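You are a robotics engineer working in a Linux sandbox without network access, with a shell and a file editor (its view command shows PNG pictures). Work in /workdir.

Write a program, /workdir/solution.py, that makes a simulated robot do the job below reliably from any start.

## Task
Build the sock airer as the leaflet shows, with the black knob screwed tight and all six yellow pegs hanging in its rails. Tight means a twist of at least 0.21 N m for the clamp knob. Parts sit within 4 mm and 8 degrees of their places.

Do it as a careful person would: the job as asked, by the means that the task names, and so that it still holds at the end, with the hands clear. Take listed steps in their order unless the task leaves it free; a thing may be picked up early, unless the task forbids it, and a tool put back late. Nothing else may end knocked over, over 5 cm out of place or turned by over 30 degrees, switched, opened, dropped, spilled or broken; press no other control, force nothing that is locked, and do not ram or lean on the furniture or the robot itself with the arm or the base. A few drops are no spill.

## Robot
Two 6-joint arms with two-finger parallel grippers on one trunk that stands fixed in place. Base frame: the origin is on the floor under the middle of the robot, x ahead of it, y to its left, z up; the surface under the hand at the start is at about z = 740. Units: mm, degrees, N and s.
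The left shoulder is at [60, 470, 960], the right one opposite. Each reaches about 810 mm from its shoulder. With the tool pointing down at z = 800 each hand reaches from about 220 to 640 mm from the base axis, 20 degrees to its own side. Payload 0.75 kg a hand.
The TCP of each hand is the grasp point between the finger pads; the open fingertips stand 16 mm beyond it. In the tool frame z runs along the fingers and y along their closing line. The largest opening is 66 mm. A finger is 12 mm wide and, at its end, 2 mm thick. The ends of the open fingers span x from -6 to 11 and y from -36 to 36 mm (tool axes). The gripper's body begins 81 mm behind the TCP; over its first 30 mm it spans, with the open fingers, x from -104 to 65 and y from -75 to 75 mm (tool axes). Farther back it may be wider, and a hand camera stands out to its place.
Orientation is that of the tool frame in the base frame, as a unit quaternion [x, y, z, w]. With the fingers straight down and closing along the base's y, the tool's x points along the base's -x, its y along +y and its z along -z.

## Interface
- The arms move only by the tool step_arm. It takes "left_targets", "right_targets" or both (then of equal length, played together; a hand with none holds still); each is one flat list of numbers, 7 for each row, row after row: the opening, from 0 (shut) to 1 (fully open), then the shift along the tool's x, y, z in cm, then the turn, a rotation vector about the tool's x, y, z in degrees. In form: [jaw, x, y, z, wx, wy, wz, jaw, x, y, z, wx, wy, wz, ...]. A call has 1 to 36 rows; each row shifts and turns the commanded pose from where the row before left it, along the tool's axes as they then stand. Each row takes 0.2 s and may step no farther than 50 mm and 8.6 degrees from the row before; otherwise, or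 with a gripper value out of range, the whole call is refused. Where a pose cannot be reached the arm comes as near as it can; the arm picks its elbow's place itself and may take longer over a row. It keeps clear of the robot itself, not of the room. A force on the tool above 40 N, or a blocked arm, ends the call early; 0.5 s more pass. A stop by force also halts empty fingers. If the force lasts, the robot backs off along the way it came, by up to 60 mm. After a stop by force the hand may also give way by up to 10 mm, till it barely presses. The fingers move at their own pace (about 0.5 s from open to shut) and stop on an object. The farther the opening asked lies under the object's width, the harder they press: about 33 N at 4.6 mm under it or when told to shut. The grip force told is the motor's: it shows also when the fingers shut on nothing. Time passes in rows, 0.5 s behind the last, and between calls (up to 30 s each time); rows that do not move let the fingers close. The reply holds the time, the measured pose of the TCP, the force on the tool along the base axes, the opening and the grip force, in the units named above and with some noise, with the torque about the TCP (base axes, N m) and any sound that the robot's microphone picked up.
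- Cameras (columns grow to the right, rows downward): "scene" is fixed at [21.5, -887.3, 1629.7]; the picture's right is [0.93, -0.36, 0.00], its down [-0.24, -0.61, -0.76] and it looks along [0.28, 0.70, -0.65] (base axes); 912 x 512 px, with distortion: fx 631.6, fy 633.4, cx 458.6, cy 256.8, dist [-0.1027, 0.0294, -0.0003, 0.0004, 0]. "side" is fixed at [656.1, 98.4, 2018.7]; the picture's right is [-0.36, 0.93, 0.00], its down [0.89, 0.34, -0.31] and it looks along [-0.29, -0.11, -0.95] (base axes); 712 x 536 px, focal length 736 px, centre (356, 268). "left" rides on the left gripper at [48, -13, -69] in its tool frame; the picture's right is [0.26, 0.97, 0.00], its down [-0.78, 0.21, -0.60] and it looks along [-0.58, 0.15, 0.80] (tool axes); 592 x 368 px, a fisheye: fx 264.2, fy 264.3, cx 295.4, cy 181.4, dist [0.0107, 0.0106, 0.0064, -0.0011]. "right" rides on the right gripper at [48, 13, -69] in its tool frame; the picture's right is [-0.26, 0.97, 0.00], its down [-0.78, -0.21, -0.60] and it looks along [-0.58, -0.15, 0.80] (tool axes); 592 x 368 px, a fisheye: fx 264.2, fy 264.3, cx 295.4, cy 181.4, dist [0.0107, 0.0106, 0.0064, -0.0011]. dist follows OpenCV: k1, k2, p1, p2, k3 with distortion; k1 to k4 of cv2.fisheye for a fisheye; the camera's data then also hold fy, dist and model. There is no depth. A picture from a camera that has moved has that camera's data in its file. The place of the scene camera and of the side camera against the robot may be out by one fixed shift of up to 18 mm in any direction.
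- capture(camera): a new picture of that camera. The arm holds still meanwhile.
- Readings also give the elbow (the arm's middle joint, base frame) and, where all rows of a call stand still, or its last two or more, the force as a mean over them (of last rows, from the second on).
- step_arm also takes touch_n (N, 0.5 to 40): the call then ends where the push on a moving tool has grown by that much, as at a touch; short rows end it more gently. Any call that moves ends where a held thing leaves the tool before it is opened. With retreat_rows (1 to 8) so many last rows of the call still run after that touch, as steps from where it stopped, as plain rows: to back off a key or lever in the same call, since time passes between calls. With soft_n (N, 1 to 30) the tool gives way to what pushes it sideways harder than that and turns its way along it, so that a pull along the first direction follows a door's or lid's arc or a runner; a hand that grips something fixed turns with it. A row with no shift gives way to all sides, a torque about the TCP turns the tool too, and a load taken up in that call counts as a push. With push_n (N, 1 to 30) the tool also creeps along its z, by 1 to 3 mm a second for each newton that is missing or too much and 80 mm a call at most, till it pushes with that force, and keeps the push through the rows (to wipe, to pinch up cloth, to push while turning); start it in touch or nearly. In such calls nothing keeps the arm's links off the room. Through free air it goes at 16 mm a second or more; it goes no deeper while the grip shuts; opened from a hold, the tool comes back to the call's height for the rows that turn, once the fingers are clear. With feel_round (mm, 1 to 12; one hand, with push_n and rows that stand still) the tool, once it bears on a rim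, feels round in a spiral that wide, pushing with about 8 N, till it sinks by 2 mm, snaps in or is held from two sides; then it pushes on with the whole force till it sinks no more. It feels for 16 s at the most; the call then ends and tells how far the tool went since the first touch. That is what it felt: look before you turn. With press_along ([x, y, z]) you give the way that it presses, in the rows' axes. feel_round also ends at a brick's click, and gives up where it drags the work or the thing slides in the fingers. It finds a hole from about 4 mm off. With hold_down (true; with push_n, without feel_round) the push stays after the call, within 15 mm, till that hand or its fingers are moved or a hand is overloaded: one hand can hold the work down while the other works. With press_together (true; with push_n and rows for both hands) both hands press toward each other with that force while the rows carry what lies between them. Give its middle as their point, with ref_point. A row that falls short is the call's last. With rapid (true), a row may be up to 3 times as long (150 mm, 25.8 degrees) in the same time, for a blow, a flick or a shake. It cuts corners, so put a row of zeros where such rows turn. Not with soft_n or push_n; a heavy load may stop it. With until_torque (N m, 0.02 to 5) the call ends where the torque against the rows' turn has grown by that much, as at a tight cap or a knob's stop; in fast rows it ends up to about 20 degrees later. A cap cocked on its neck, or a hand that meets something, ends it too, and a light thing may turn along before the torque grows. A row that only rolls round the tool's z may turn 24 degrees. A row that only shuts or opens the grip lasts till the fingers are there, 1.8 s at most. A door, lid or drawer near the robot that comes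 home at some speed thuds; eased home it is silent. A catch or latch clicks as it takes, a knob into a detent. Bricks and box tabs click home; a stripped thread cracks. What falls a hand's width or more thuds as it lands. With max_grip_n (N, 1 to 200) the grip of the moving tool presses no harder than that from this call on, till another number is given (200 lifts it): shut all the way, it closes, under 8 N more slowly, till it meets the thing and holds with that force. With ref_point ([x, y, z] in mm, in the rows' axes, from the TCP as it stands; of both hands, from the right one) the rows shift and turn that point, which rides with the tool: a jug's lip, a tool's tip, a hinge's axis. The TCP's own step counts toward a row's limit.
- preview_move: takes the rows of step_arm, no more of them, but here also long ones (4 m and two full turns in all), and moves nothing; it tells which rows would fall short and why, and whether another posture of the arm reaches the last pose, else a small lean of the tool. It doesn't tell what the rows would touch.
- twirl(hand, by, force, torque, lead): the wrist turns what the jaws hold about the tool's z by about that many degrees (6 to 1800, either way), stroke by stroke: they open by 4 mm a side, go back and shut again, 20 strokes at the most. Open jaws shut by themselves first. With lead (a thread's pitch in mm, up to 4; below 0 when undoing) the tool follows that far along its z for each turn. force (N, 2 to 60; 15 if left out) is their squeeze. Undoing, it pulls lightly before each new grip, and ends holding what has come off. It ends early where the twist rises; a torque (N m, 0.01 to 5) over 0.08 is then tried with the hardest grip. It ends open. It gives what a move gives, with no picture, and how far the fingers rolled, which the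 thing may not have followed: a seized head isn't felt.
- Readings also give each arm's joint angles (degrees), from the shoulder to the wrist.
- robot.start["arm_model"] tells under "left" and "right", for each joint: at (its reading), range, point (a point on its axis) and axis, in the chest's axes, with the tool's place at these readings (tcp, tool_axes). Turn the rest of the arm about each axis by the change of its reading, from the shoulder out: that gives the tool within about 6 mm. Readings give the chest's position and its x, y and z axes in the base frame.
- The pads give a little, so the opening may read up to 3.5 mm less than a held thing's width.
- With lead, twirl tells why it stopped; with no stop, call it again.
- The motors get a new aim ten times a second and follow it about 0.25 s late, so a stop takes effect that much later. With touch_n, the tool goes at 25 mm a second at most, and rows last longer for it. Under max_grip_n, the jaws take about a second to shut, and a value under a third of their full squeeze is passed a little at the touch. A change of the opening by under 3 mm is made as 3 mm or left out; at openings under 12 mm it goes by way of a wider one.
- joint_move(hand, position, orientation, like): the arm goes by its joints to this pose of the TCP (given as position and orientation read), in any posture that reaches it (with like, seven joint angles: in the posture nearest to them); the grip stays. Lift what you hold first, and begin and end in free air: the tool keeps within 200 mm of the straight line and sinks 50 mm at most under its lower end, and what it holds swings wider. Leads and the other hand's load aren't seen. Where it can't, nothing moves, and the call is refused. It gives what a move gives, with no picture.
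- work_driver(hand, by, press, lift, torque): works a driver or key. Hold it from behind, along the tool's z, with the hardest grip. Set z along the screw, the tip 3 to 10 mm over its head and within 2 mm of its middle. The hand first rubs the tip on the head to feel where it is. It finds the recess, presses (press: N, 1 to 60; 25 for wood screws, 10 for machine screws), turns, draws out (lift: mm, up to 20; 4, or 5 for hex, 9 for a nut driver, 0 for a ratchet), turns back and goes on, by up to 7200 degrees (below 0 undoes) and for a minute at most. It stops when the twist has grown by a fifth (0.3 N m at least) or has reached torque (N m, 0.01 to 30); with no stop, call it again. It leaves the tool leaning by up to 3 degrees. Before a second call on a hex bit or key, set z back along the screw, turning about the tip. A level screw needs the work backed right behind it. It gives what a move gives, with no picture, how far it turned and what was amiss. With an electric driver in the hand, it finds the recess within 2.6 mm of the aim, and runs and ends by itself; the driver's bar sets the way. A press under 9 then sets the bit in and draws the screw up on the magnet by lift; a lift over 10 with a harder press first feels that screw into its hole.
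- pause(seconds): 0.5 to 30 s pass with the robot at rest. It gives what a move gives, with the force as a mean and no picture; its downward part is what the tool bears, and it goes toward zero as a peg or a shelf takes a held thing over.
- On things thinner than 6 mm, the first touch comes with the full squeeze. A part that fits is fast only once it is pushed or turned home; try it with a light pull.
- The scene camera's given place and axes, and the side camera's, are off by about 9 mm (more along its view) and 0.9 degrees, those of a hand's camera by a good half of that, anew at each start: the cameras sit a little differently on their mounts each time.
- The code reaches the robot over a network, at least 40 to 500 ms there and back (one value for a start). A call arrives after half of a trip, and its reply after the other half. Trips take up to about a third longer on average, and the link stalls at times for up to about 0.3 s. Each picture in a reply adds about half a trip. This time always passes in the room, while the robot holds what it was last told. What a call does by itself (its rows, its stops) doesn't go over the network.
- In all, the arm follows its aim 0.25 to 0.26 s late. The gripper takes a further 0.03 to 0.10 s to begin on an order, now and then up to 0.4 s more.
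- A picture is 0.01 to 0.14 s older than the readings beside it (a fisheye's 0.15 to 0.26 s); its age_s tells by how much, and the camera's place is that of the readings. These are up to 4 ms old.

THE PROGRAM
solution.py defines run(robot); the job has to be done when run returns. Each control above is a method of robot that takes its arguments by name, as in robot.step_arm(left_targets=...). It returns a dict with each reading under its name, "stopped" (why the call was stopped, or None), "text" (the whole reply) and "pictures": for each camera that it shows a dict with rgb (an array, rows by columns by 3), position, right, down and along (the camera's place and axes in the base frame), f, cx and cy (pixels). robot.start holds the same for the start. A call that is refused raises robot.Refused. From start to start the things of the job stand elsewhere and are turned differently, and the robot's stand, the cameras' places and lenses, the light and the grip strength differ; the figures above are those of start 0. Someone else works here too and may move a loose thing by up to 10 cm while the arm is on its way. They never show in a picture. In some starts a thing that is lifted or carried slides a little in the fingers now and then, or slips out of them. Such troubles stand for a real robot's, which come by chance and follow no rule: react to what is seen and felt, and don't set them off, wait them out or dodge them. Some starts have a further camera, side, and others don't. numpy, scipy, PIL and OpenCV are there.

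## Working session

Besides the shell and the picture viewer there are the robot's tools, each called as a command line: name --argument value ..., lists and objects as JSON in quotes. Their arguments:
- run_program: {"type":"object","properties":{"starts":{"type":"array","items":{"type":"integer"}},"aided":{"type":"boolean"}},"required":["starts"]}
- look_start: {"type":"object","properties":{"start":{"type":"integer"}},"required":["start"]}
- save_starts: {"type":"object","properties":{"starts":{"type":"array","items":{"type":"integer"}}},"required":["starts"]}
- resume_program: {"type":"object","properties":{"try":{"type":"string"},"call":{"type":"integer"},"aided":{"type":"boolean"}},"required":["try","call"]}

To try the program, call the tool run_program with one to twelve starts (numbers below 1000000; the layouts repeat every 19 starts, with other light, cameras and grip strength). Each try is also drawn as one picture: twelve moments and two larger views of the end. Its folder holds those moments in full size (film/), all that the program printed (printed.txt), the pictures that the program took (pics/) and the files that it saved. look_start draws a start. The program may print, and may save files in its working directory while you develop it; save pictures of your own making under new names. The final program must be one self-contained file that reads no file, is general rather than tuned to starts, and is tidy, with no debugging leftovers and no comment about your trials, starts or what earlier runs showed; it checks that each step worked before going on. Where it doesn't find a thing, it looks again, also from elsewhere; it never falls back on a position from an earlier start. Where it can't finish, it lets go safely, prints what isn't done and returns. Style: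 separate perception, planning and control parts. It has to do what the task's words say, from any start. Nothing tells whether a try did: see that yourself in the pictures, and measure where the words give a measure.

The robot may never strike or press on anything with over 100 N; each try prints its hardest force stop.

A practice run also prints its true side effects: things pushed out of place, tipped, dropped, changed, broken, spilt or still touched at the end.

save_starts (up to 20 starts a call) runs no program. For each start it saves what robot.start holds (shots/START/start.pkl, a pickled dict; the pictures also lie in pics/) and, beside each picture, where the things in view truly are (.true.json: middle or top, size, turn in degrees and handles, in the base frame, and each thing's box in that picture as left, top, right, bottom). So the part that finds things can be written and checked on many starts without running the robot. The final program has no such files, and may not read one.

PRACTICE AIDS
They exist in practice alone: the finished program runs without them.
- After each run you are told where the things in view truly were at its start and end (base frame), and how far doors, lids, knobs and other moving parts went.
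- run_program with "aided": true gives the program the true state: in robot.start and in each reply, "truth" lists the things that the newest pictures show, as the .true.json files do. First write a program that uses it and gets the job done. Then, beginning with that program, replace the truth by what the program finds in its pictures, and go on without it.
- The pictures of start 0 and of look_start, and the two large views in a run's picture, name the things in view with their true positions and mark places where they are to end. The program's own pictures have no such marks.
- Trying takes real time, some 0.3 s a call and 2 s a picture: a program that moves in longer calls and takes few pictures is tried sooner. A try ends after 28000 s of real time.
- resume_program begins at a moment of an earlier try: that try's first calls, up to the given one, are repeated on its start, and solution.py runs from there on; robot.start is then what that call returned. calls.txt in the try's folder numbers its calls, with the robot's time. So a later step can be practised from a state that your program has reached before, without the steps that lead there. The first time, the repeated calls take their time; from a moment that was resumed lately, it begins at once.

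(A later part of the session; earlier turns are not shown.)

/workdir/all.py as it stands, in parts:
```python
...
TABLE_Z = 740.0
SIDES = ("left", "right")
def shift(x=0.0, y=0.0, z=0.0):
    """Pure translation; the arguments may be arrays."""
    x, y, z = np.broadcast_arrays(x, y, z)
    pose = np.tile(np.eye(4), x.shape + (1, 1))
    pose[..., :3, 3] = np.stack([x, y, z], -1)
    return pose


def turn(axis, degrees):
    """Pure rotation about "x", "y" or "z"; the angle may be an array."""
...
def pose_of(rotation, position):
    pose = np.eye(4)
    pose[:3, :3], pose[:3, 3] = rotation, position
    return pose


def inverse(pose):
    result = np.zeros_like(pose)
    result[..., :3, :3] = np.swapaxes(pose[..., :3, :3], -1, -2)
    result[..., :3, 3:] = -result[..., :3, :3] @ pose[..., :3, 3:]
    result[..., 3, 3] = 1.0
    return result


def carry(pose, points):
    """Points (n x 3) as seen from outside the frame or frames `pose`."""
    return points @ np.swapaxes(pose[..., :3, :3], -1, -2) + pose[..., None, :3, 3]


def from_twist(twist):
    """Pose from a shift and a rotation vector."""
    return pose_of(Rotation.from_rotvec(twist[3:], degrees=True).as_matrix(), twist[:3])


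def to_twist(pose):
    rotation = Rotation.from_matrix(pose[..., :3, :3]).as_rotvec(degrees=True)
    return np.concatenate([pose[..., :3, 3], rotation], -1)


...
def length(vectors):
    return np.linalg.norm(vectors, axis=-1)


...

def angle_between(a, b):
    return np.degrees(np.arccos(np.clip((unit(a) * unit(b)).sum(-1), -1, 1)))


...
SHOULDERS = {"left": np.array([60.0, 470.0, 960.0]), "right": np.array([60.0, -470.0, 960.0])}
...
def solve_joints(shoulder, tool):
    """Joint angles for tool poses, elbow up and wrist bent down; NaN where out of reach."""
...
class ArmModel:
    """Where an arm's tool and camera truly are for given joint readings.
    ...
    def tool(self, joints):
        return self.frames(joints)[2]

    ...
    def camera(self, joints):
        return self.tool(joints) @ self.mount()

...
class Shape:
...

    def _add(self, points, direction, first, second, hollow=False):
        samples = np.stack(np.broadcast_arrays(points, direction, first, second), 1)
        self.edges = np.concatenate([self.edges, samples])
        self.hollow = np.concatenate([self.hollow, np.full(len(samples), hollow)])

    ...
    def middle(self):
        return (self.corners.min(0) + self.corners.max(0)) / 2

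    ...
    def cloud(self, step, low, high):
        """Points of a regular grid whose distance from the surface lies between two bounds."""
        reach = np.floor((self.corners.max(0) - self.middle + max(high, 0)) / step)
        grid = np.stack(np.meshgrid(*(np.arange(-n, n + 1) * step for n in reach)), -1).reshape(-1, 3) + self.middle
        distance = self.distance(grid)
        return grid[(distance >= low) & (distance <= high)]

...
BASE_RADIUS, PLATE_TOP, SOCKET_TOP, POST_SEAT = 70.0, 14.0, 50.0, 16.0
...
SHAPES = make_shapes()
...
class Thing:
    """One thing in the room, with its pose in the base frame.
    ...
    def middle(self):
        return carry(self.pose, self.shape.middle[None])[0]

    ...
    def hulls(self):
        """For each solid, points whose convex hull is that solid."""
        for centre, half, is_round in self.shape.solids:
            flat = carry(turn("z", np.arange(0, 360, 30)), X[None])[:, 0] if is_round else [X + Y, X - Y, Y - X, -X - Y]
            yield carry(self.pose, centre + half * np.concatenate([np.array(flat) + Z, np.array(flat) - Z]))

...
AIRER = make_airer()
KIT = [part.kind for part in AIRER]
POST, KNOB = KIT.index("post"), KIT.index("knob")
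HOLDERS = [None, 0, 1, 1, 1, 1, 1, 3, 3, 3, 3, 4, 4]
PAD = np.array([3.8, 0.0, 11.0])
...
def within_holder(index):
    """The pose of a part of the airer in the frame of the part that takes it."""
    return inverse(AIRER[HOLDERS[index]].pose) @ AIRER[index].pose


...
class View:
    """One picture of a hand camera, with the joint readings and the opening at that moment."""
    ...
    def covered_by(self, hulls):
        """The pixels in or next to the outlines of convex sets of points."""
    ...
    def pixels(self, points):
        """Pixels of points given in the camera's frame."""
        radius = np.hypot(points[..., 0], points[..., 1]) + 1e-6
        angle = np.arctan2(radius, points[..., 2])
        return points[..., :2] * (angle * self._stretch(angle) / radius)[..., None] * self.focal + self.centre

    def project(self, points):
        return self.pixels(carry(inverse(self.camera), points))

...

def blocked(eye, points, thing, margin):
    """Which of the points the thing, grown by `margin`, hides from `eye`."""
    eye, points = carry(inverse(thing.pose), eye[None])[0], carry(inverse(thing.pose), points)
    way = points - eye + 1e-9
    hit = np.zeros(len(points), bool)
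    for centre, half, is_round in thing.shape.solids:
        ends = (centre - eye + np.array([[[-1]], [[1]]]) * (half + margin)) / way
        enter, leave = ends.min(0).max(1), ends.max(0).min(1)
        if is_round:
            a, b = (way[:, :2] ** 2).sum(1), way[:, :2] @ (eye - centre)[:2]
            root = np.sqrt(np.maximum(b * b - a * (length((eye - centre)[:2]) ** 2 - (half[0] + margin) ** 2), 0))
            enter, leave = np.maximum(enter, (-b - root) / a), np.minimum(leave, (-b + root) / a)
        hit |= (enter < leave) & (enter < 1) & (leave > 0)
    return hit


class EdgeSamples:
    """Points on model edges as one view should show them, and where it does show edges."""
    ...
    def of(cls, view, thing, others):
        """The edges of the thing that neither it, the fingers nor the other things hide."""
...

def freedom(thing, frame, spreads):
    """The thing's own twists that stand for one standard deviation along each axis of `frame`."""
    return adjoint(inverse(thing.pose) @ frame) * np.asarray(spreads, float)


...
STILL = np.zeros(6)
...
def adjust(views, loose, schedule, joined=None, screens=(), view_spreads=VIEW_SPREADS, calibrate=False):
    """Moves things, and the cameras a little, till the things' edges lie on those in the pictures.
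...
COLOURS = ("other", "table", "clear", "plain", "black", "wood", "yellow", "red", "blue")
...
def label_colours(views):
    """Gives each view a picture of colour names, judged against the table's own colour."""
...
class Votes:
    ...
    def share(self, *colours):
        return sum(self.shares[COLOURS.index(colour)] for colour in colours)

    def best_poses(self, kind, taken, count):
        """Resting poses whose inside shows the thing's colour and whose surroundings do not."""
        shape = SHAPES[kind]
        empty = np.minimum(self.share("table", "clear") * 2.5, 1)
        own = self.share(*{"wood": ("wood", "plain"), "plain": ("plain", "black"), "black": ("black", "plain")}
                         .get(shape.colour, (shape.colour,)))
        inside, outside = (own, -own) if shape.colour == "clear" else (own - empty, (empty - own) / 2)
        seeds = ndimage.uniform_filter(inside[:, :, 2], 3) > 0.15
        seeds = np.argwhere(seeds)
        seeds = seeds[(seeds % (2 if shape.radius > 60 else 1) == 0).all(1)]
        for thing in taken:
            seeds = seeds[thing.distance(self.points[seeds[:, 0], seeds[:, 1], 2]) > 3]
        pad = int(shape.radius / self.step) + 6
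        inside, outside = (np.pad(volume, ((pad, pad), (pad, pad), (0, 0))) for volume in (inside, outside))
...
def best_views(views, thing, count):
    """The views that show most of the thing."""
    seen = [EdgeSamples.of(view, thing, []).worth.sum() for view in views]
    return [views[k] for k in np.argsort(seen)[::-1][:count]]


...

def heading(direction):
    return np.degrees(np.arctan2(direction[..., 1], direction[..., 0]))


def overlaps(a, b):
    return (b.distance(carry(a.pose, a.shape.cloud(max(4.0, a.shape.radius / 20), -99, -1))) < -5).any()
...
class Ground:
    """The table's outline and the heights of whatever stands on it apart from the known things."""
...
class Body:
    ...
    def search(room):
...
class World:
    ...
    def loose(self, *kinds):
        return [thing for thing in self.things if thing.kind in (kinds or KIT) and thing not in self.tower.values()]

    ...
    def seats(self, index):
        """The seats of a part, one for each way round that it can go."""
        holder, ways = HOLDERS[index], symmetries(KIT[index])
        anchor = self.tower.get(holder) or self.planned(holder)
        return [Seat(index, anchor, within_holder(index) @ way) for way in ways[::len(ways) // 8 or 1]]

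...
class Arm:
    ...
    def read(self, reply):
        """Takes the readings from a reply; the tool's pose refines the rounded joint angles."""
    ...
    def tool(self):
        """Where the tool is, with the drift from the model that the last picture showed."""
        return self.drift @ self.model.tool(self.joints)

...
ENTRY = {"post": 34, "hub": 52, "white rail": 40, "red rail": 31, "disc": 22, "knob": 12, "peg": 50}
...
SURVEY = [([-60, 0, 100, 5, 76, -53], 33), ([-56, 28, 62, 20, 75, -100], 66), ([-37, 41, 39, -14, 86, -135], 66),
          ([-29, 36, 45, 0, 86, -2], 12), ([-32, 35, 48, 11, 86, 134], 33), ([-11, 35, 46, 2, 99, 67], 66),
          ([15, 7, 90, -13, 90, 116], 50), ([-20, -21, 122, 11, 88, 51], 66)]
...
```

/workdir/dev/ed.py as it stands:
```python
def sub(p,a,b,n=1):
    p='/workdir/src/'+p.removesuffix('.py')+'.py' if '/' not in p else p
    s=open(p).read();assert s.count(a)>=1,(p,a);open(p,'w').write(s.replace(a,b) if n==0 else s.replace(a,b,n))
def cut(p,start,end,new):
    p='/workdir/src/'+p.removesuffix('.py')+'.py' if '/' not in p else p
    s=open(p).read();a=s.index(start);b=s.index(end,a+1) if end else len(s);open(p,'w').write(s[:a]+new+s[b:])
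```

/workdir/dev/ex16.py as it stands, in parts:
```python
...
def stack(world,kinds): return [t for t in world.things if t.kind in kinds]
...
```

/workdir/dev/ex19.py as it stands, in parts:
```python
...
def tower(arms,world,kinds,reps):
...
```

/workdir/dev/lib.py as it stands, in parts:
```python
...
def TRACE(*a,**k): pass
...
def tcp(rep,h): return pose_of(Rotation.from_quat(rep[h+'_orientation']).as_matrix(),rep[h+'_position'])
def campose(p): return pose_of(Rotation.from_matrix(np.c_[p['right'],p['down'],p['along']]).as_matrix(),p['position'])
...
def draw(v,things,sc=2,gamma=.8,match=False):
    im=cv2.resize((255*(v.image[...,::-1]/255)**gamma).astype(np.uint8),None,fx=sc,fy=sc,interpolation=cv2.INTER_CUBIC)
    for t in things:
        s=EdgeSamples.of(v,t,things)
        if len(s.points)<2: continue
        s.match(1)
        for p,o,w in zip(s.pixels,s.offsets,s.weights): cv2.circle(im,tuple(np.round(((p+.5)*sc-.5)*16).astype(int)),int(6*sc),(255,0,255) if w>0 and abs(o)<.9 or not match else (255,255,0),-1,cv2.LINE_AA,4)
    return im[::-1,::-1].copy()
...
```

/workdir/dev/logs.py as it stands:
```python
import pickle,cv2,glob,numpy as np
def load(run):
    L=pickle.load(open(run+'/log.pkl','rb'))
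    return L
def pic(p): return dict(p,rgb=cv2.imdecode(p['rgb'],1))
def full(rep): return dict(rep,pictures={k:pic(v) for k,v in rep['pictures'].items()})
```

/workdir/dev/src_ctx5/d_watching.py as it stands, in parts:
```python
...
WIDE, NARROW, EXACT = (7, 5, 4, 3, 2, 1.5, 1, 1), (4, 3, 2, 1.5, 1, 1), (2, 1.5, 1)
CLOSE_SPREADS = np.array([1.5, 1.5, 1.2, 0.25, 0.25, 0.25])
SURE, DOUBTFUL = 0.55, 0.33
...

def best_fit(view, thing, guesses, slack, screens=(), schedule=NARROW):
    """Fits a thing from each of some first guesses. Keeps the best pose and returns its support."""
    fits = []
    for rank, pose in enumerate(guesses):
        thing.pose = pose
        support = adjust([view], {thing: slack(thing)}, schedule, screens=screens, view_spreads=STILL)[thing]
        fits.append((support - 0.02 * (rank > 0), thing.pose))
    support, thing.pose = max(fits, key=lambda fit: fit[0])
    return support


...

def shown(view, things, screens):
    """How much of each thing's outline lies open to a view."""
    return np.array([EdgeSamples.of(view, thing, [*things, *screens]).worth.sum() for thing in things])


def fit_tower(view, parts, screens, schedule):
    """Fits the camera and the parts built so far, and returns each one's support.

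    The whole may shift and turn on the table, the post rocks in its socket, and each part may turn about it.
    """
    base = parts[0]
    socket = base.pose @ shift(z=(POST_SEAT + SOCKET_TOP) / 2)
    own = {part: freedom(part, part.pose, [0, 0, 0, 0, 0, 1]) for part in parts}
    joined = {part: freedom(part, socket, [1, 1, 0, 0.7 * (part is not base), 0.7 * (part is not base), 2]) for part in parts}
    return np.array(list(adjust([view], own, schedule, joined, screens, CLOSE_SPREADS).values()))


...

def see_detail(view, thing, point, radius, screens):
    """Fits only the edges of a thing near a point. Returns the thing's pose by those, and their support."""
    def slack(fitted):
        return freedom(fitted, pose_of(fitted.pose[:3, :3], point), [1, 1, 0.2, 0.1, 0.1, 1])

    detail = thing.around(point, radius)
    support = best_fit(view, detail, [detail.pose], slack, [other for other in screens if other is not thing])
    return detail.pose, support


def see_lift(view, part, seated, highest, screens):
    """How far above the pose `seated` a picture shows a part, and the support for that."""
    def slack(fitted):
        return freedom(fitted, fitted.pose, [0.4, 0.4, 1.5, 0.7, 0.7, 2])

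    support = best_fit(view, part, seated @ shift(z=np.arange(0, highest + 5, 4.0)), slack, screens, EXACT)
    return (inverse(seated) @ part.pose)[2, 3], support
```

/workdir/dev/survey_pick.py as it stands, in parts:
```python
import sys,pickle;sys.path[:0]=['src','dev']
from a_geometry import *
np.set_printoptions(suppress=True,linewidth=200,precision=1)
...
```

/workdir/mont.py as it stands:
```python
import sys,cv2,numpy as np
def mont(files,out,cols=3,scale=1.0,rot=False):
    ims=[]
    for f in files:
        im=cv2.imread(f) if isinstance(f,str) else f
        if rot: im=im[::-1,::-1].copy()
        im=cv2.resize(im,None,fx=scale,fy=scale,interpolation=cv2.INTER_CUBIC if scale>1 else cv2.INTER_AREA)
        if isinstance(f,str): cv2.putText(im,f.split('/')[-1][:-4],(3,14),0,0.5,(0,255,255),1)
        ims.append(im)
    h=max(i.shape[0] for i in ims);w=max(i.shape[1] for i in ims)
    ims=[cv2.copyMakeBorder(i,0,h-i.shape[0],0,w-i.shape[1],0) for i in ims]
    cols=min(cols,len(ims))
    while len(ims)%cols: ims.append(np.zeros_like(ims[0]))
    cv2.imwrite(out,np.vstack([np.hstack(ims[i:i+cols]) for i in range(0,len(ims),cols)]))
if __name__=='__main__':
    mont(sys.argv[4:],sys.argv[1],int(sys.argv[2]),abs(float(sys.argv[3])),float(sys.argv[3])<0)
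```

View /workdir/view/a.png

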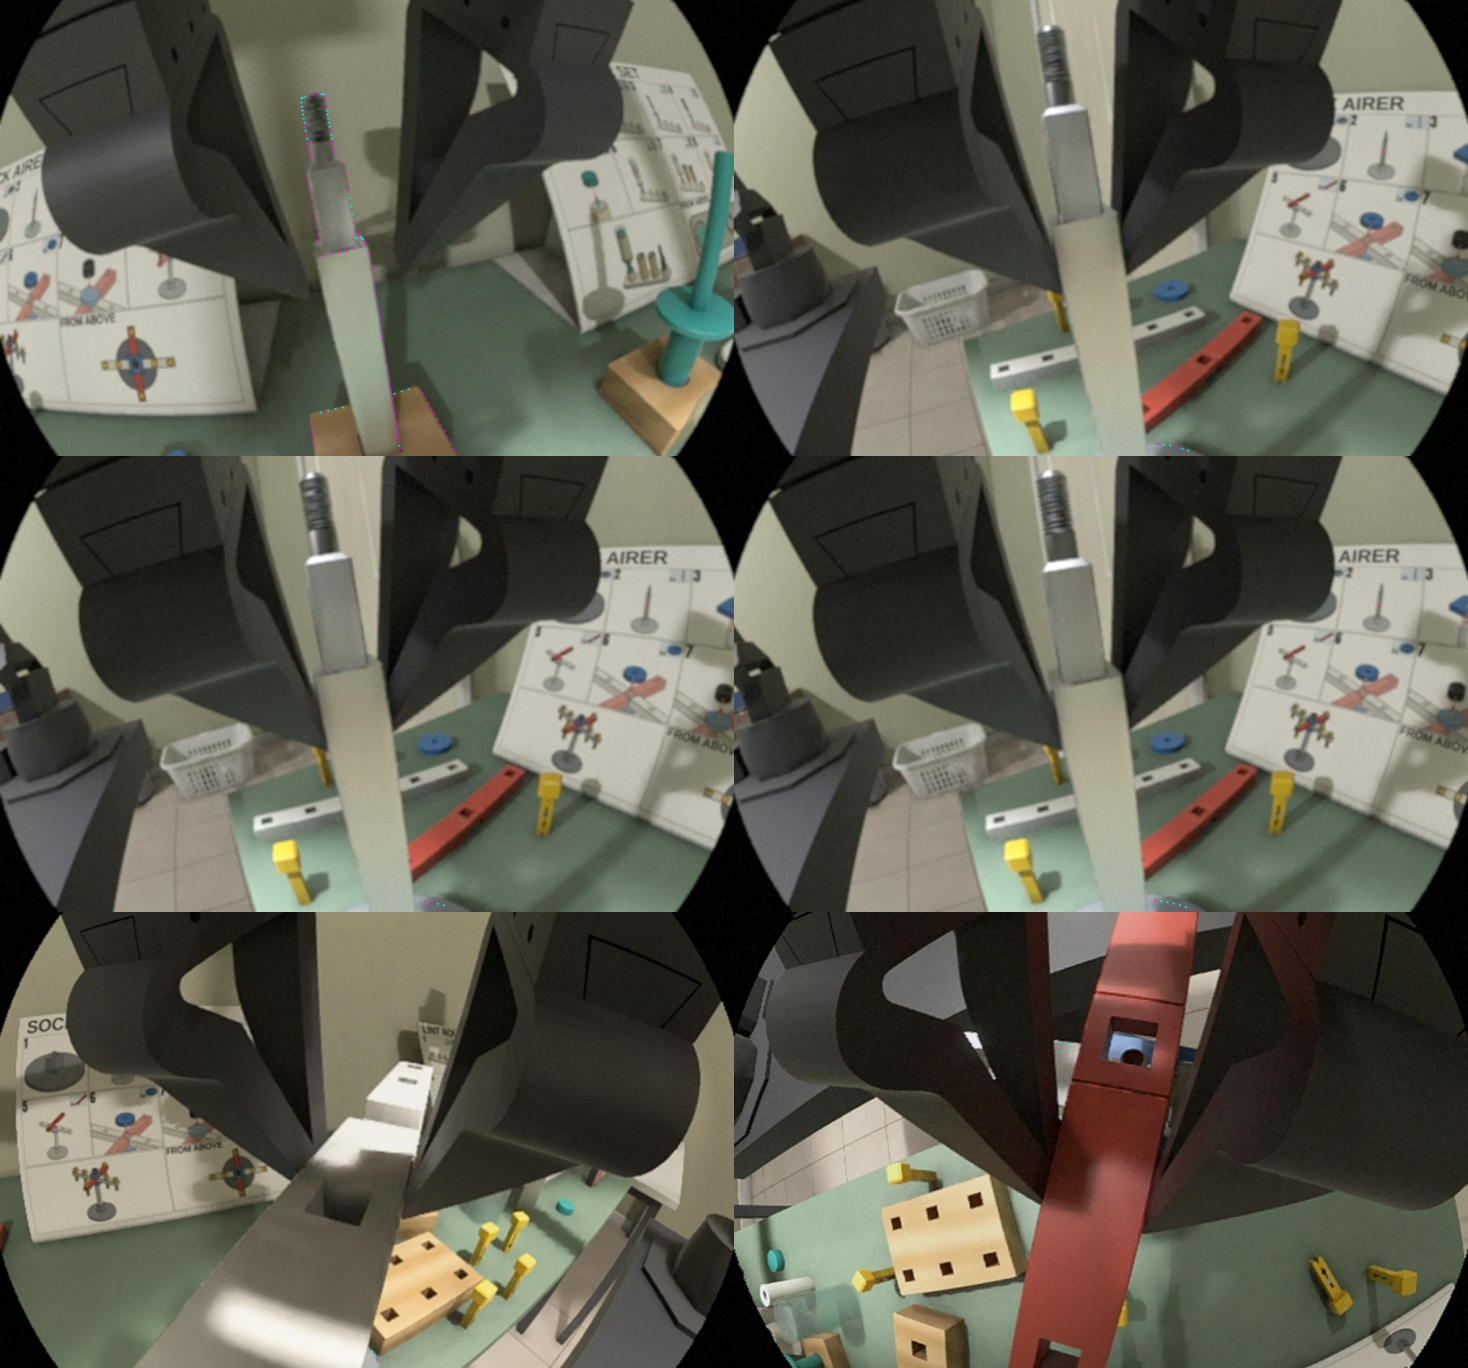

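```bash
cd /workdir; cat > /tmp/e.py <<'EOF'
exec(open('/workdir/dev/ed.py').read())
sub('a_geometry','''    pose = np.eye(4)
    pose[:3, :3], pose[:3, 3] = rotation, position
    return pose''','''    pose = shift(*np.moveaxis(position, -1, 0))
    pose[..., :3, :3] = rotation
    return pose''')
sub('a_geometry','''Rotation.from_rotvec(twist[3:], degrees=True).as_matrix(), twist[:3])''','''Rotation.from_rotvec(twist[..., 3:], degrees=True).as_matrix(), twist[..., :3])''')
sub('c_vision','''

def blocked(eye,''','''
    def edge_maps(self):
        """For each of eight directions, how clear an edge across it lies near each pixel."""
        logs = np.log(cv2.GaussianBlur(self.image, (0, 0), 1.0) + 40)
        slopes = np.stack([cv2.Sobel(logs, cv2.CV_32F, *order, scale=2) for order in ((1, 0), (0, 1))], -1)
        across = [length(slopes @ way) for way in turn("z", np.arange(8) * 22.5)[:, :2, 0].astype(np.float32)]
        maps = (cv2.dilate(np.clip(across[k] - 2 * across[k - 4], 0, 1), np.ones((3, 3))) for k in range(8))
        return np.where(self.hidden, 0.2, [cv2.GaussianBlur(edges, (0, 0), 1.2) for edges in maps])


def blocked(eye,''')
sub('c_vision','''def freedom(thing, frame, spreads):''','''def likely_moves(views, things, screens, frame, bounds):
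    """A few unlike moves of the things together, each a bounded twist in `frame`, that lay their edges on the pictures' edges."""
    moves = frame @ from_twist(np.random.default_rng(0).uniform(-1, 1, (7000, 6)) * bounds) @ inverse(frame)
    scores = np.zeros(len(moves))
    for view in views:
        maps, seen_moves = view.edge_maps(), (inverse(view.camera) @ moves).astype(np.float32)
        for thing in things:
            samples = EdgeSamples.of(view, thing, [*things, *screens])
            some = slice(None, None, len(samples.points) // 110 + 1)
            cells = view.cells(view.pixels(carry(seen_moves, carry(thing.pose, samples.points[some]).astype(np.float32))))
            directions = np.round(heading(samples.normals[some]) / 22.5).astype(int) % 8
            scores += maps[(directions, *cells)] @ samples.worth[some] * some.step
    corners, chosen = carry(moves, carry(things[-1].pose, things[-1].shape.corners)), []
    for _ in range(4):
        chosen.append(scores.argmax())
        scores[length(corners - corners[chosen[-1]]).max(1) < 4] = -1
    return moves[chosen]


def freedom(thing, frame, spreads):''')
sub('d_finding','''def heading(direction):
    return np.degrees(np.arctan2(direction[..., 1], direction[..., 0]))


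''','')
sub('a_geometry','''def angle_between(''','''def heading(direction):
    return np.degrees(np.arctan2(direction[..., 1], direction[..., 0]))


def angle_between(''')
cut('d_watching','def best_fit(','def shown(','''def best_fit(views, thing, guesses, slack, screens=(), schedule=NARROW):
    """Fits a thing from each of some first guesses. Keeps the best pose and returns its support."""
    fits = []
    for rank, pose in enumerate(guesses):
        thing.pose = pose
        support = adjust(views, {thing: slack(thing)}, schedule, screens=screens, view_spreads=STILL)[thing]
        fits.append((support - 0.02 * (rank > 0), thing.pose))
    support, thing.pose = max(fits, key=lambda fit: fit[0])
    return support


def see_loose(view, thing, screens):
    """Fits a loose thing in a close picture and returns the support."""
    def slack(fitted):
        return freedom(fitted, shift(*fitted.middle()), [4, 4, 0.5, 0.2, 0.2, 8])

    first = Thing(thing.kind, thing.pose)
    others = [other for other in screens if other is not thing]
    is_standing_peg = thing.kind == "peg" and abs(first.pose[2, 2]) > 0.9
    support = best_fit([view], thing, first.pose @ turn("z", [0, 90] if is_standing_peg else [0]), slack, others, WIDE)
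    if support < SURE:
        moves = likely_moves([view], [first], others, shift(*first.middle()), [14, 14, 0, 0, 0, 15])
        guesses = moves[:2, None] @ first.pose @ turn("z", range(0, 180, 30)) if is_standing_peg else moves @ first.pose
        support = best_fit([view], thing, [thing.pose, *guesses.reshape(-1, 4, 4)], slack, others)
    return support


def see_held(view, load):
    """Fits a thing whose pose is given in the tool frame, hides it in the picture and returns the support."""
    def slack(fitted):
        return freedom(fitted, pad, [1.5, 0.5, 1.5, 0.7, 3, 1])

    pad, first = view.tool @ shift(*PAD), Thing(load.kind, view.tool @ load.pose)
    held = copy.copy(first)
    support = best_fit([view], held, [first.pose], slack)
    if support < SURE:
        slips = likely_moves([view], [first], [], pad, [8, 0, 10, 0, 28, 0])
        support = best_fit([view], held, [held.pose, *(slips @ first.pose)], slack)
    before, load.pose = load.pose, inverse(view.tool) @ held.pose
    TRACE("load", load.kind, support, to_twist(inverse(shift(*PAD)) @ load.pose @ inverse(before) @ shift(*PAD)))
    view.hidden |= view.covered_by(held.hulls())
    return support


''')
cut('d_watching','def fit_tower(','def see_detail(','''def fit_tower(views, parts, screens, schedule):
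    """Fits the cameras and the parts built so far, and returns each one's support.

    The whole may shift and turn on the table, the post rocks in its socket, and each part may turn about it.
    """
    base = parts[0]
    socket = base.pose @ shift(z=(POST_SEAT + SOCKET_TOP) / 2)
    own = {part: freedom(part, part.pose, [0, 0, 0, 0, 0, 1]) for part in parts}
    joined = {part: freedom(part, socket, [1, 1, 0, 0.7 * (part is not base), 0.7 * (part is not base), 2]) for part in parts}
    return np.array(list(adjust(views, own, schedule, joined, screens, CLOSE_SPREADS).values()))


def stack_of(tower):
    return [tower[index] for index in range(KNOB + 1) if index in tower]


def tower_in_sight(views, tower, screens):
    """For each part of the stack, how much the views can tell of the tower by it."""
    parts = stack_of(tower)
    return sum(shown(view, parts, screens) for view in views) * [4 if "rail" in part.kind else 1 for part in parts]


def see_tower(views, tower, screens, schedule, twist=24):
    """Fits the tower, from other first guesses too if it is poorly borne out, and returns the support."""
    def place(poses):
        for part, pose in zip(parts, poses):
            part.pose = pose

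    def fit(poses, widths):
        place(poses)
        support = np.average(fit_tower(views, parts, screens, widths), weights=weights)
        return support, [part.pose for part in parts], [(view.camera, view.tool) for view in views]

    parts, weights = stack_of(tower), tower_in_sight(views, tower, screens) + 1e-3
    axis = shift(*parts[0].pose[:2, 3], TABLE_Z)
    first = np.array([axis @ shift(z=plan.pose[2, 3]) @ turn("z", heading(part.pose[:3, 0])) for part, plan in zip(parts, AIRER)])
    best = fit(first, schedule)
    if best[0] < SURE:
        place(first)
        for view in views:
            view.place()
        moves = likely_moves(views, parts[::-1] if len(parts) < 4 else parts[:5], screens, axis, [12, 12, 0, 0, 0, twist])
        other = max((fit(move @ first, NARROW) for move in moves), key=lambda entry: entry[0])
        best = other if other[0] > max(best[0] + 0.06, SURE - 0.1) else best
    support, poses, cameras = best
    place(poses if support > DOUBTFUL else first)
    for view, (view.camera, view.tool) in zip(views, cameras):
        pass
    for index in tower:
        if KIT[index] == "peg":
            tower[index].pose = tower[HOLDERS[index]].pose @ within_holder(index)
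    return support


''')
sub('d_watching','''    for view, (view.camera, view.tool) in zip(views, cameras):
        pass
''','''    for view, placing in zip(views, cameras):
        view.camera, view.tool = placing
''')
sub('d_watching','best_fit(view, detail,','best_fit([view], detail,')
sub('d_watching','def see_lift(view, part','def see_lift(views, part')
sub('d_watching','a picture shows a part','the pictures show a part')
sub('d_watching','best_fit(view, part,','best_fit(views, part,')
open('/workdir/src/d_watching.py','a').write('''

def colour_share(views, thing, screens):
    """How much of the thing's open surface the pictures show in its colour."""
    points, own = carry(thing.pose, thing.shape.cloud(3.0, -99, -2)), [COLOURS.index(name) for name in thing.shape.looks()]
    hits = [np.zeros(3)]
    for view in views:
        cells = view.cells(view.project(points))
        hidden = [blocked(view.camera[:3, 3], points, other, 0.5) for other in screens if other is not thing]
        hits.append(np.isin(view.labels[cells], own)[~np.any([view.hidden[cells], *hidden], 0)])
    return np.concatenate(hits).mean()
''')
sub('b_models','''    def _add(self, points,''','''    def looks(self):
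        """The colour names that pictures may give to it."""
        return {"wood": ("wood", "plain"), "plain": ("plain", "black"), "black": ("black", "plain")}.get(self.colour, (self.colour,))

    def _add(self, points,''')
sub('d_finding','''self.share(*{"wood": ("wood", "plain"), "plain": ("plain", "black"), "black": ("black", "plain")}
                         .get(shape.colour, (shape.colour,)))''','self.share(*shape.looks())')
EOF
python /tmp/e.py; cat >> dev/lib.py <<'EOF'
import io as _io
class _U(pickle.Unpickler):
    def persistent_load(s,p):
        if p=='refused': return KeyError
        if p.startswith('ground:'):
            g=Ground.__new__(Ground);g.__dict__.update(pickle.load(open(p[7:],'rb')));return g
        return None if p=='robot' else SHAPES[p[6:]] if p.startswith('shape:') else globals()[p[6:]]
    def find_class(s,m,n): return globals()[n] if m=='__main__' else super().find_class(m,n)
def restore(run,call): return _U(open(f'{run}/cp{call}.pkl','rb')).load()
def checkpoints(run): return sorted(int(re.search(r'cp(\d+)',f)[1]) for f in glob.glob(run+'/cp*.pkl'))
def views_between(run,a,b,models,L=None):
    L=L or load(run);st=L[0][2];rm={h:inverse(tcp(st,h))@campose(st['pictures'][h]) for h in SIDES};c=0;out=[];last=st
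    for n,k,r in L[1:]:
        if n=='note': continue
        c+=1
        if n=='capture':
            if a<c<=b:
                h=k['camera'];p=pic(r['pictures'][h]);v=View(p,models[h],solve_joints(SHOULDERS[h],campose(p)@inverse(rm[h])),last[h+'_width']);v.call=c;out.append(v)
        elif isinstance(r,dict): last=r
    return out
EOF
cat > dev/t26.py <<'EOF'
exec(open('/workdir/dev/lib.py').read())
m=ArmModel('left')
for j,o in SURVEY: print(m.tool(np.array(j,float))[:3,3].round(),m.camera(np.array(j,float))[:3,3].round(),end='; ')
print()
for s in (2,4,8):
    run=f'runs/024_start{s}';cps=checkpoints(run);T=open(run+'/trace.txt').read().split('\n')
    for l in T:
        if ' stock ' in l:
            b=int(l.split()[0]);a=max(c for c in cps if c<b)
            if a: j=restore(run,a);print(s,a,b,sorted(j.world.tower),end=' | ')
EOF
python dev/t26.py
```

```text
[ 259.  159. 1009.] [ 203.  154. 1073.]; [ 420.   55. 1016.] [ 365.   16. 1068.]; [ 498.   80. 1011.] [ 513.   60. 1093.]; [ 555.  196. 1020.] [ 494.  213. 1077.]; [ 552.  207. 1016.] [ 575.  227. 1095.]; [ 569.  378. 1019.] [ 546.  420. 1089.]; [ 429.  522. 1021.] [ 428.  587. 1076.]; [ 272.  433. 1011.] [ 251.  458. 1089.]; Traceback (most recent call last):
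  File "/workdir/dev/t26.py", line 10, in <module>
    if a: j=restore(run,a);print(s,a,b,sorted(j.world.tower),end=' | ')
                                              ^^^^^^^^^^^^^
AttributeError: 'NoneType' object has no attribute 'tower'
```

```bash
cd /workdir; sed -i 's/if a: j=restore(run,a);print/j=restore(run,a)\n            if j.world: print/' dev/t26.py; python dev/t26.py | tail -1; grep -h SEATED runs/024_start4/trace.txt runs/024_start2/trace.txt runs/024_start8/trace.txt | cut -c1-45 | tr '\n' ';' | tr -s ' '
```

```text
2 185 221 [0, 1] | 2 185 235 [0, 1] | 2 298 344 [0, 1, 2, 3] | 2 558 594 [0, 1, 2, 3, 4, 5, 6] | 2 558 605 [0, 1, 2, 3, 4, 5, 6] | 2 782 818 [0, 1, 2, 3, 4, 5, 6, 7, 8, 9, 12] | 2 782 832 [0, 1, 2, 3, 4, 5, 6, 7, 8, 9, 12] | 2 832 868 [0, 1, 2, 3, 4, 5, 6, 7, 8, 9, 12] | 2 868 903 [0, 1, 2, 3, 4, 5, 6, 7, 8, 9, 12] | 2 868 913 [0, 1, 2, 3, 4, 5, 6, 7, 8, 9, 12] | 2 913 949 [0, 1, 2, 3, 4, 5, 6, 7, 8, 9, 12] | 2 913 956 [0, 1, 2, 3, 4, 5, 6, 7, 8, 9, 12] | 2 956 992 [0, 1, 2, 3, 4, 5, 6, 7, 8, 9, 12] | 2 956 1002 [0, 1, 2, 3, 4, 5, 6, 7, 8, 9, 12] | 2 1002 1040 [0, 1, 2, 3, 4, 5, 6, 7, 8, 9, 12] | 2 1002 1049 [0, 1, 2, 3, 4, 5, 6, 7, 8, 9, 12] | 2 1049 1085 [0, 1, 2, 3, 4, 5, 6, 7, 8, 9, 12] | 2 1049 1092 [0, 1, 2, 3, 4, 5, 6, 7, 8, 9, 12] | 2 1092 1130 [0, 1, 2, 3, 4, 5, 6, 7, 8, 9, 12] | 2 1092 1137 [0, 1, 2, 3, 4, 5, 6, 7, 8, 9, 12] | 2 1137 1175 [0, 1, 2, 3, 4, 5, 6, 7, 8, 9, 12] | 2 1137 1184 [0, 1, 2, 3, 4, 5, 6, 7, 8, 9, 12] | 2 1184 1220 [0, 1, 2, 3, 4, 5, 6, 7, 8, 9, 12] | 2 1184 1227 [0, 1, 2, 3, 4, 5, 6, 7, 8, 9, 12] | 2 1227 1264 [0, 1, 2, 3, 4, 5, 6, 7, 8, 9, 12] | 2 1227 1271 [0, 1, 2, 3, 4, 5, 6, 7, 8, 9, 12] | 4 139 184 [0, 1, 2] | 4 405 441 [0, 1, 2, 3, 4, 5, 6] | 4 460 496 [0, 1, 2, 3, 4, 5, 6] | 4 522 558 [0, 1, 2, 3, 4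, 5, 6] | 4 612 656 [0, 1, 2, 3, 4, 5, 6, 12] | 4 668 712 [0, 1, 2, 3, 4, 5, 6, 12] | 4 668 724 [0, 1, 2, 3, 4, 5, 6, 12] | 4 748 784 [0, 1, 2, 3, 4, 5, 6, 12] | 4 748 797 [0, 1, 2, 3, 4, 5, 6, 12] | 4 797 833 [0, 1, 2, 3, 4, 5, 6, 12] | 4 833 868 [0, 1, 2, 3, 4, 5, 6, 12] | 4 894 940 [0, 1, 2, 3, 4, 5, 6, 12] | 4 952 995 [0, 1, 2, 3, 4, 5, 6, 12] | 4 1004 1047 [0, 1, 2, 3, 4, 5, 6, 12] | 4 1056 1099 [0, 1, 2, 3, 4, 5, 6, 12] | 8 172 215 [0] | 8 224 267 [0] | 8 284 320 [0] | 8 334 379 [0] | 8 389 425 [0] | 8 852 889 [0, 1, 2, 3, 4, 5, 6, 7, 8, 9, 10, 12] | 8 889 924 [0, 1, 2, 3, 4, 5, 6, 7, 8, 9, 10, 12] | 8 924 959 [0, 1, 2, 3, 4, 5, 6, 7, 8, 9, 10, 12] | 8 959 994 [0, 1, 2, 3, 4, 5, 6, 7, 8, 9, 10, 12] | 8 994 1029 [0, 1, 2, 3, 4, 5, 6, 7, 8, 9, 10, 12] | 8 1029 1064 [0, 1, 2, 3, 4, 5, 6, 7, 8, 9, 10, 12] | 8 1064 1099 [0, 1, 2, 3, 4, 5, 6, 7, 8, 9, 10, 12] | 8 1099 1134 [0, 1, 2, 3, 4, 5, 6, 7, 8, 9, 10, 12] |  105 267.6 40 SEATED post 1.09 0.64 [v016; 129 315.7 42 SEATED hub -0.66 0.43 [v024; 208 502.0 58 SEATED white rail 0.78 0.75 ; 250 589.3 62 SEATED red rail 0.00 0.79 [; 274 632.6 65 SEATED disc -0.31 0.70 [v05; 296 672.8 67 SEATED knob 6.91 0.62 [v062; 405 882.5 73 SEATED peg -0.05 0.27 [v084; 522 1165.8 96 SEATED peg 27.87 0.32 [v096; 580 1307.8 108 SEATED peg 35.61 0.34 [v103; 603 1356.0 110 SEATED peg -0.49 0.37 [v110; 748 1713.8 138 SEATED peg 8.33 0.29 [v126]; 142 336.7 50 SEATED post -0.13 0.58 [v02; 262 642.5 88 SEATED hub 2.23 0.82 [v036]; 286 688.3 92 SEATED white rail 0.03 0.79 ; 369 901.8 113 SEATED red rail -0.30 0.84 ; 397 960.5 116 SEATED disc 0.72 0.77 [v066; 418 1005.4 119 SEATED knob 7.58 0.51 [v073; 558 1294.8 128 SEATED peg 7.91 0.32 [v103]; 645 1507.8 149 SEATED peg -0.04 0.76 [v115; 670 1560.0 151 SEATED peg -0.08 0.51 [v122; 696 1626.3 157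 SEATED peg -0.24 0.78 [v130; 782 1791.1 166 SEATED peg 0.66 0.76 [v155]; 450 1186.2 153 SEATED post 3.33 0.55 [v050; 491 1265.2 156 SEATED hub 0.69 0.81 [v061]; 514 1306.1 157 SEATED white rail 1.68 0.81 ; 536 1344.2 159 SEATED red rail -0.43 0.86 ; 558 1382.8 161 SEATED disc -0.63 0.68 [v08; 574 1417.9 163 SEATED knob 7.50 0.55 [v091; 678 1634.2 170 SEATED peg 7.54 0.57 [v115]; 699 1676.6 173 SEATED peg 0.67 0.75 [v122]; 729 1740.4 175 SEATED peg 0.32 0.69 [v131]; 776 1825.6 179 SEATED peg 0.74 0.60 [v146]; 799 1870.9 182 SEATED peg -1.23 0.68 [v154; 821 1920.3 186 SEATED peg 0.28 0.71 [v161];
```

```bash
cd /workdir; cat > dev/t27.py <<'EOF'
exec(open('/workdir/dev/lib.py').read())
from multiprocessing import Pool
def one(a):
    s,cases=a;run=f'runs/024_start{s}';L=load(run);out=[]
    for a,b in cases:
        j=restore(run,a);w=j.world
        for t in w.things: t.skew=0
        views=views_between(run,a,b,j.models,L)[-16:];label_colours(views);t0=time.time()
        tw=w.tower;vs=sorted(views,key=lambda v:-tower_in_sight([v],tw,[]).sum())[:6]
        G=shift(*tw[0].pose[:3,3]+[4,-5,0])@turn('z',15)@shift(*-tw[0].pose[:3,3]);old={k:t.pose for k,t in tw.items()}
        if a in(558,405,852,298):
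            for t in tw.values(): t.pose=G@t.pose
        sup=see_tower(vs,tw,w.loose(),WIDE,45);top=max(k for k in tw if k<5)
        o=f'{s}/{a} sup {sup:.2f} d {to_twist(inverse(old[top])@tw[top].pose)[[0,1,5]].round(0)} {time.time()-t0:.0f}s'
        for i in range(1,13):
            if i not in tw and (HOLDERS[i] not in tw or (i<7 and i-1 not in tw)): continue
            pose=tw[i].pose if i in tw else w.seats(i)[0].pose();t=Thing(KIT[i],pose);scr=[x for x in tw.values() if x is not tw.get(i)]
            bv=best_views(views,t,4)
            lift,su=see_lift(bv,t,pose,0 if i in tw else ENTRY[KIT[i]],scr)
            o+=f" {'+' if i in tw else '-'}{i}:{su*100:.0f}/{colour_share(bv,t,scr)*100:.0f}"+(f'@{lift:.0f}' if abs(lift)>2 else '')
        out.append(o+f' {time.time()-t0:.0f}s')
    return '\n'.join(out)
with Pool(2) as p:
    for r in p.imap(one,[(2,[(185,221),(298,344),(558,594),(782,818),(868,903)]),(4,[(139,184),(405,441),(522,558),(612,656),(748,784),(894,940)]),(8,[(172,215),(852,889)])]): print(r)
EOF
export OMP_NUM_THREADS=1; python dev/t27.py
```

```text
2/185 sup 0.73 d [-0.  1. -1.] 0s +1:76/80 -2:32/0@16 0s
2/298 sup 0.75 d [-2.  1.  0.] 2s +1:79/50 +2:79/98 +3:75/95 -4:28/0 -7:24/0@4 -8:27/0@51 -9:28/0@24 -10:27/0@50 4s
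2/558 sup 0.75 d [-4. -0. -5.] 4s +1:74/83 +2:76/74 +3:75/91 +4:79/98 +5:66/96 +6:67/81 -7:26/0@51 -8:24/0@50 -9:25/0@8 -10:30/0@32 -11:31/0@5 -12:28/0@32 5s
2/782 sup 0.65 d [ 1.  2. -0.] 1s +1:77/80 +2:79/68 +3:78/87 +4:79/100 +5:67/94 +6:70/79 +7:67/71 +8:64/73 +9:68/98 -10:33/2@32 -11:31/0@5 +12:78/95 2s
2/868 sup 0.65 d [ 0.  3. -0.] 1s +1:75/78 +2:78/74 +3:76/84 +4:80/99 +5:67/94 +6:67/73 +7:68/71 +8:63/70 +9:62/94 -10:30/1@28 -11:31/0@5 +12:75/97 2s
4/139 sup 0.71 d [-1.  4.  0.] 0s +1:74/70 +2:83/100 -3:20/49 1s
4/405 sup 0.76 d [15. -1. -4.] 3s +1:78/67 +2:53/64 +3:77/99 +4:72/90 +5:50/95 +6:55/87 -7:27/0@13 -8:28/0@7 -9:21/0@10 -10:23/0@50 -11:29/5@4 -12:25/1@25 5s
4/522 sup 0.64 d [14.  1. -6.] 4s +1:77/66 +2:61/69 +3:76/99 +4:62/91 +5:60/97 +6:55/86 -7:29/0@4 -8:26/1@32 -9:22/0@23 -10:20/0@51 -11:25/5@39 -12:28/1@32 5s
4/612 sup 0.63 d [23.  2. -4.] 3s +1:66/71 +2:62/68 +3:67/98 +4:48/95 +5:44/95 +6:52/85 -7:30/0@4 -8:25/0@52 -9:19/0@16 -10:20/0@50 -11:22/4@24 +12:25/37@4 5s
4/748 sup 0.63 d [22. -0.  3.] 1s +1:77/67 +2:51/64 +3:76/98 +4:49/97 +5:59/97 +6:60/84 -7:23/1@51 -8:25/0@5 -9:20/0@4 -10:21/0@50 -11:27/0@3 +12:33/48 2s
4/894 sup 0.66 d [22.  0.  3.] 1s +1:78/67 +2:57/69 +3:71/98 +4:68/98 +5:58/97 +6:61/86 -7:23/1@51 -8:28/0@5 -9:18/0@7 -10:21/0@50 -11:23/0@24 +12:33/37 3s
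8/172 sup 0.59 d [-1.  0.  0.] 0s -1:20/57@36 0s
8/852 sup 0.60 d [1. 0. 0.] 3s +1:65/63 +2:72/75 +3:63/97 +4:78/97 +5:63/87 +6:72/88 +7:56/53@3 +8:56/64 +9:68/99 +10:66/90 -11:28/0 +12:55/85 4s
```

```bash
cd /workdir; cat > dev/t28.py <<'EOF'
exec(open('/workdir/dev/lib.py').read())
run='runs/024_start4';j=restore(run,748);w=j.world
views=views_between(run,748,784,j.models)[-16:];tw=w.tower;vs=sorted(views,key=lambda v:-tower_in_sight([v],tw,[]).sum())[:6]
print(see_tower(vs,tw,w.loose(),WIDE,45),[(k,round(heading(t.pose[:3,0]),1),round(angle_between(t.pose[:3,2],Z),1)) for k,t in tw.items()])
mont([draw(v,list(tw.values()),2,.8,True) for v in vs[:4]],'view/a.png',2,.62)
EOF
python dev/t28.py
```

```text
0.6268278377268728 [(0, np.float64(135.3), np.float64(0.0)), (1, np.float64(136.6), np.float64(0.2)), (2, np.float64(136.0), np.float64(0.2)), (3, np.float64(137.7), np.float64(0.2)), (4, np.float64(-135.5), np.float64(0.2)), (5, np.float64(136.2), np.float64(0.2)), (6, np.float64(136.2), np.float64(0.2)), (12, np.float64(-135.5), np.float64(0.2))]
```

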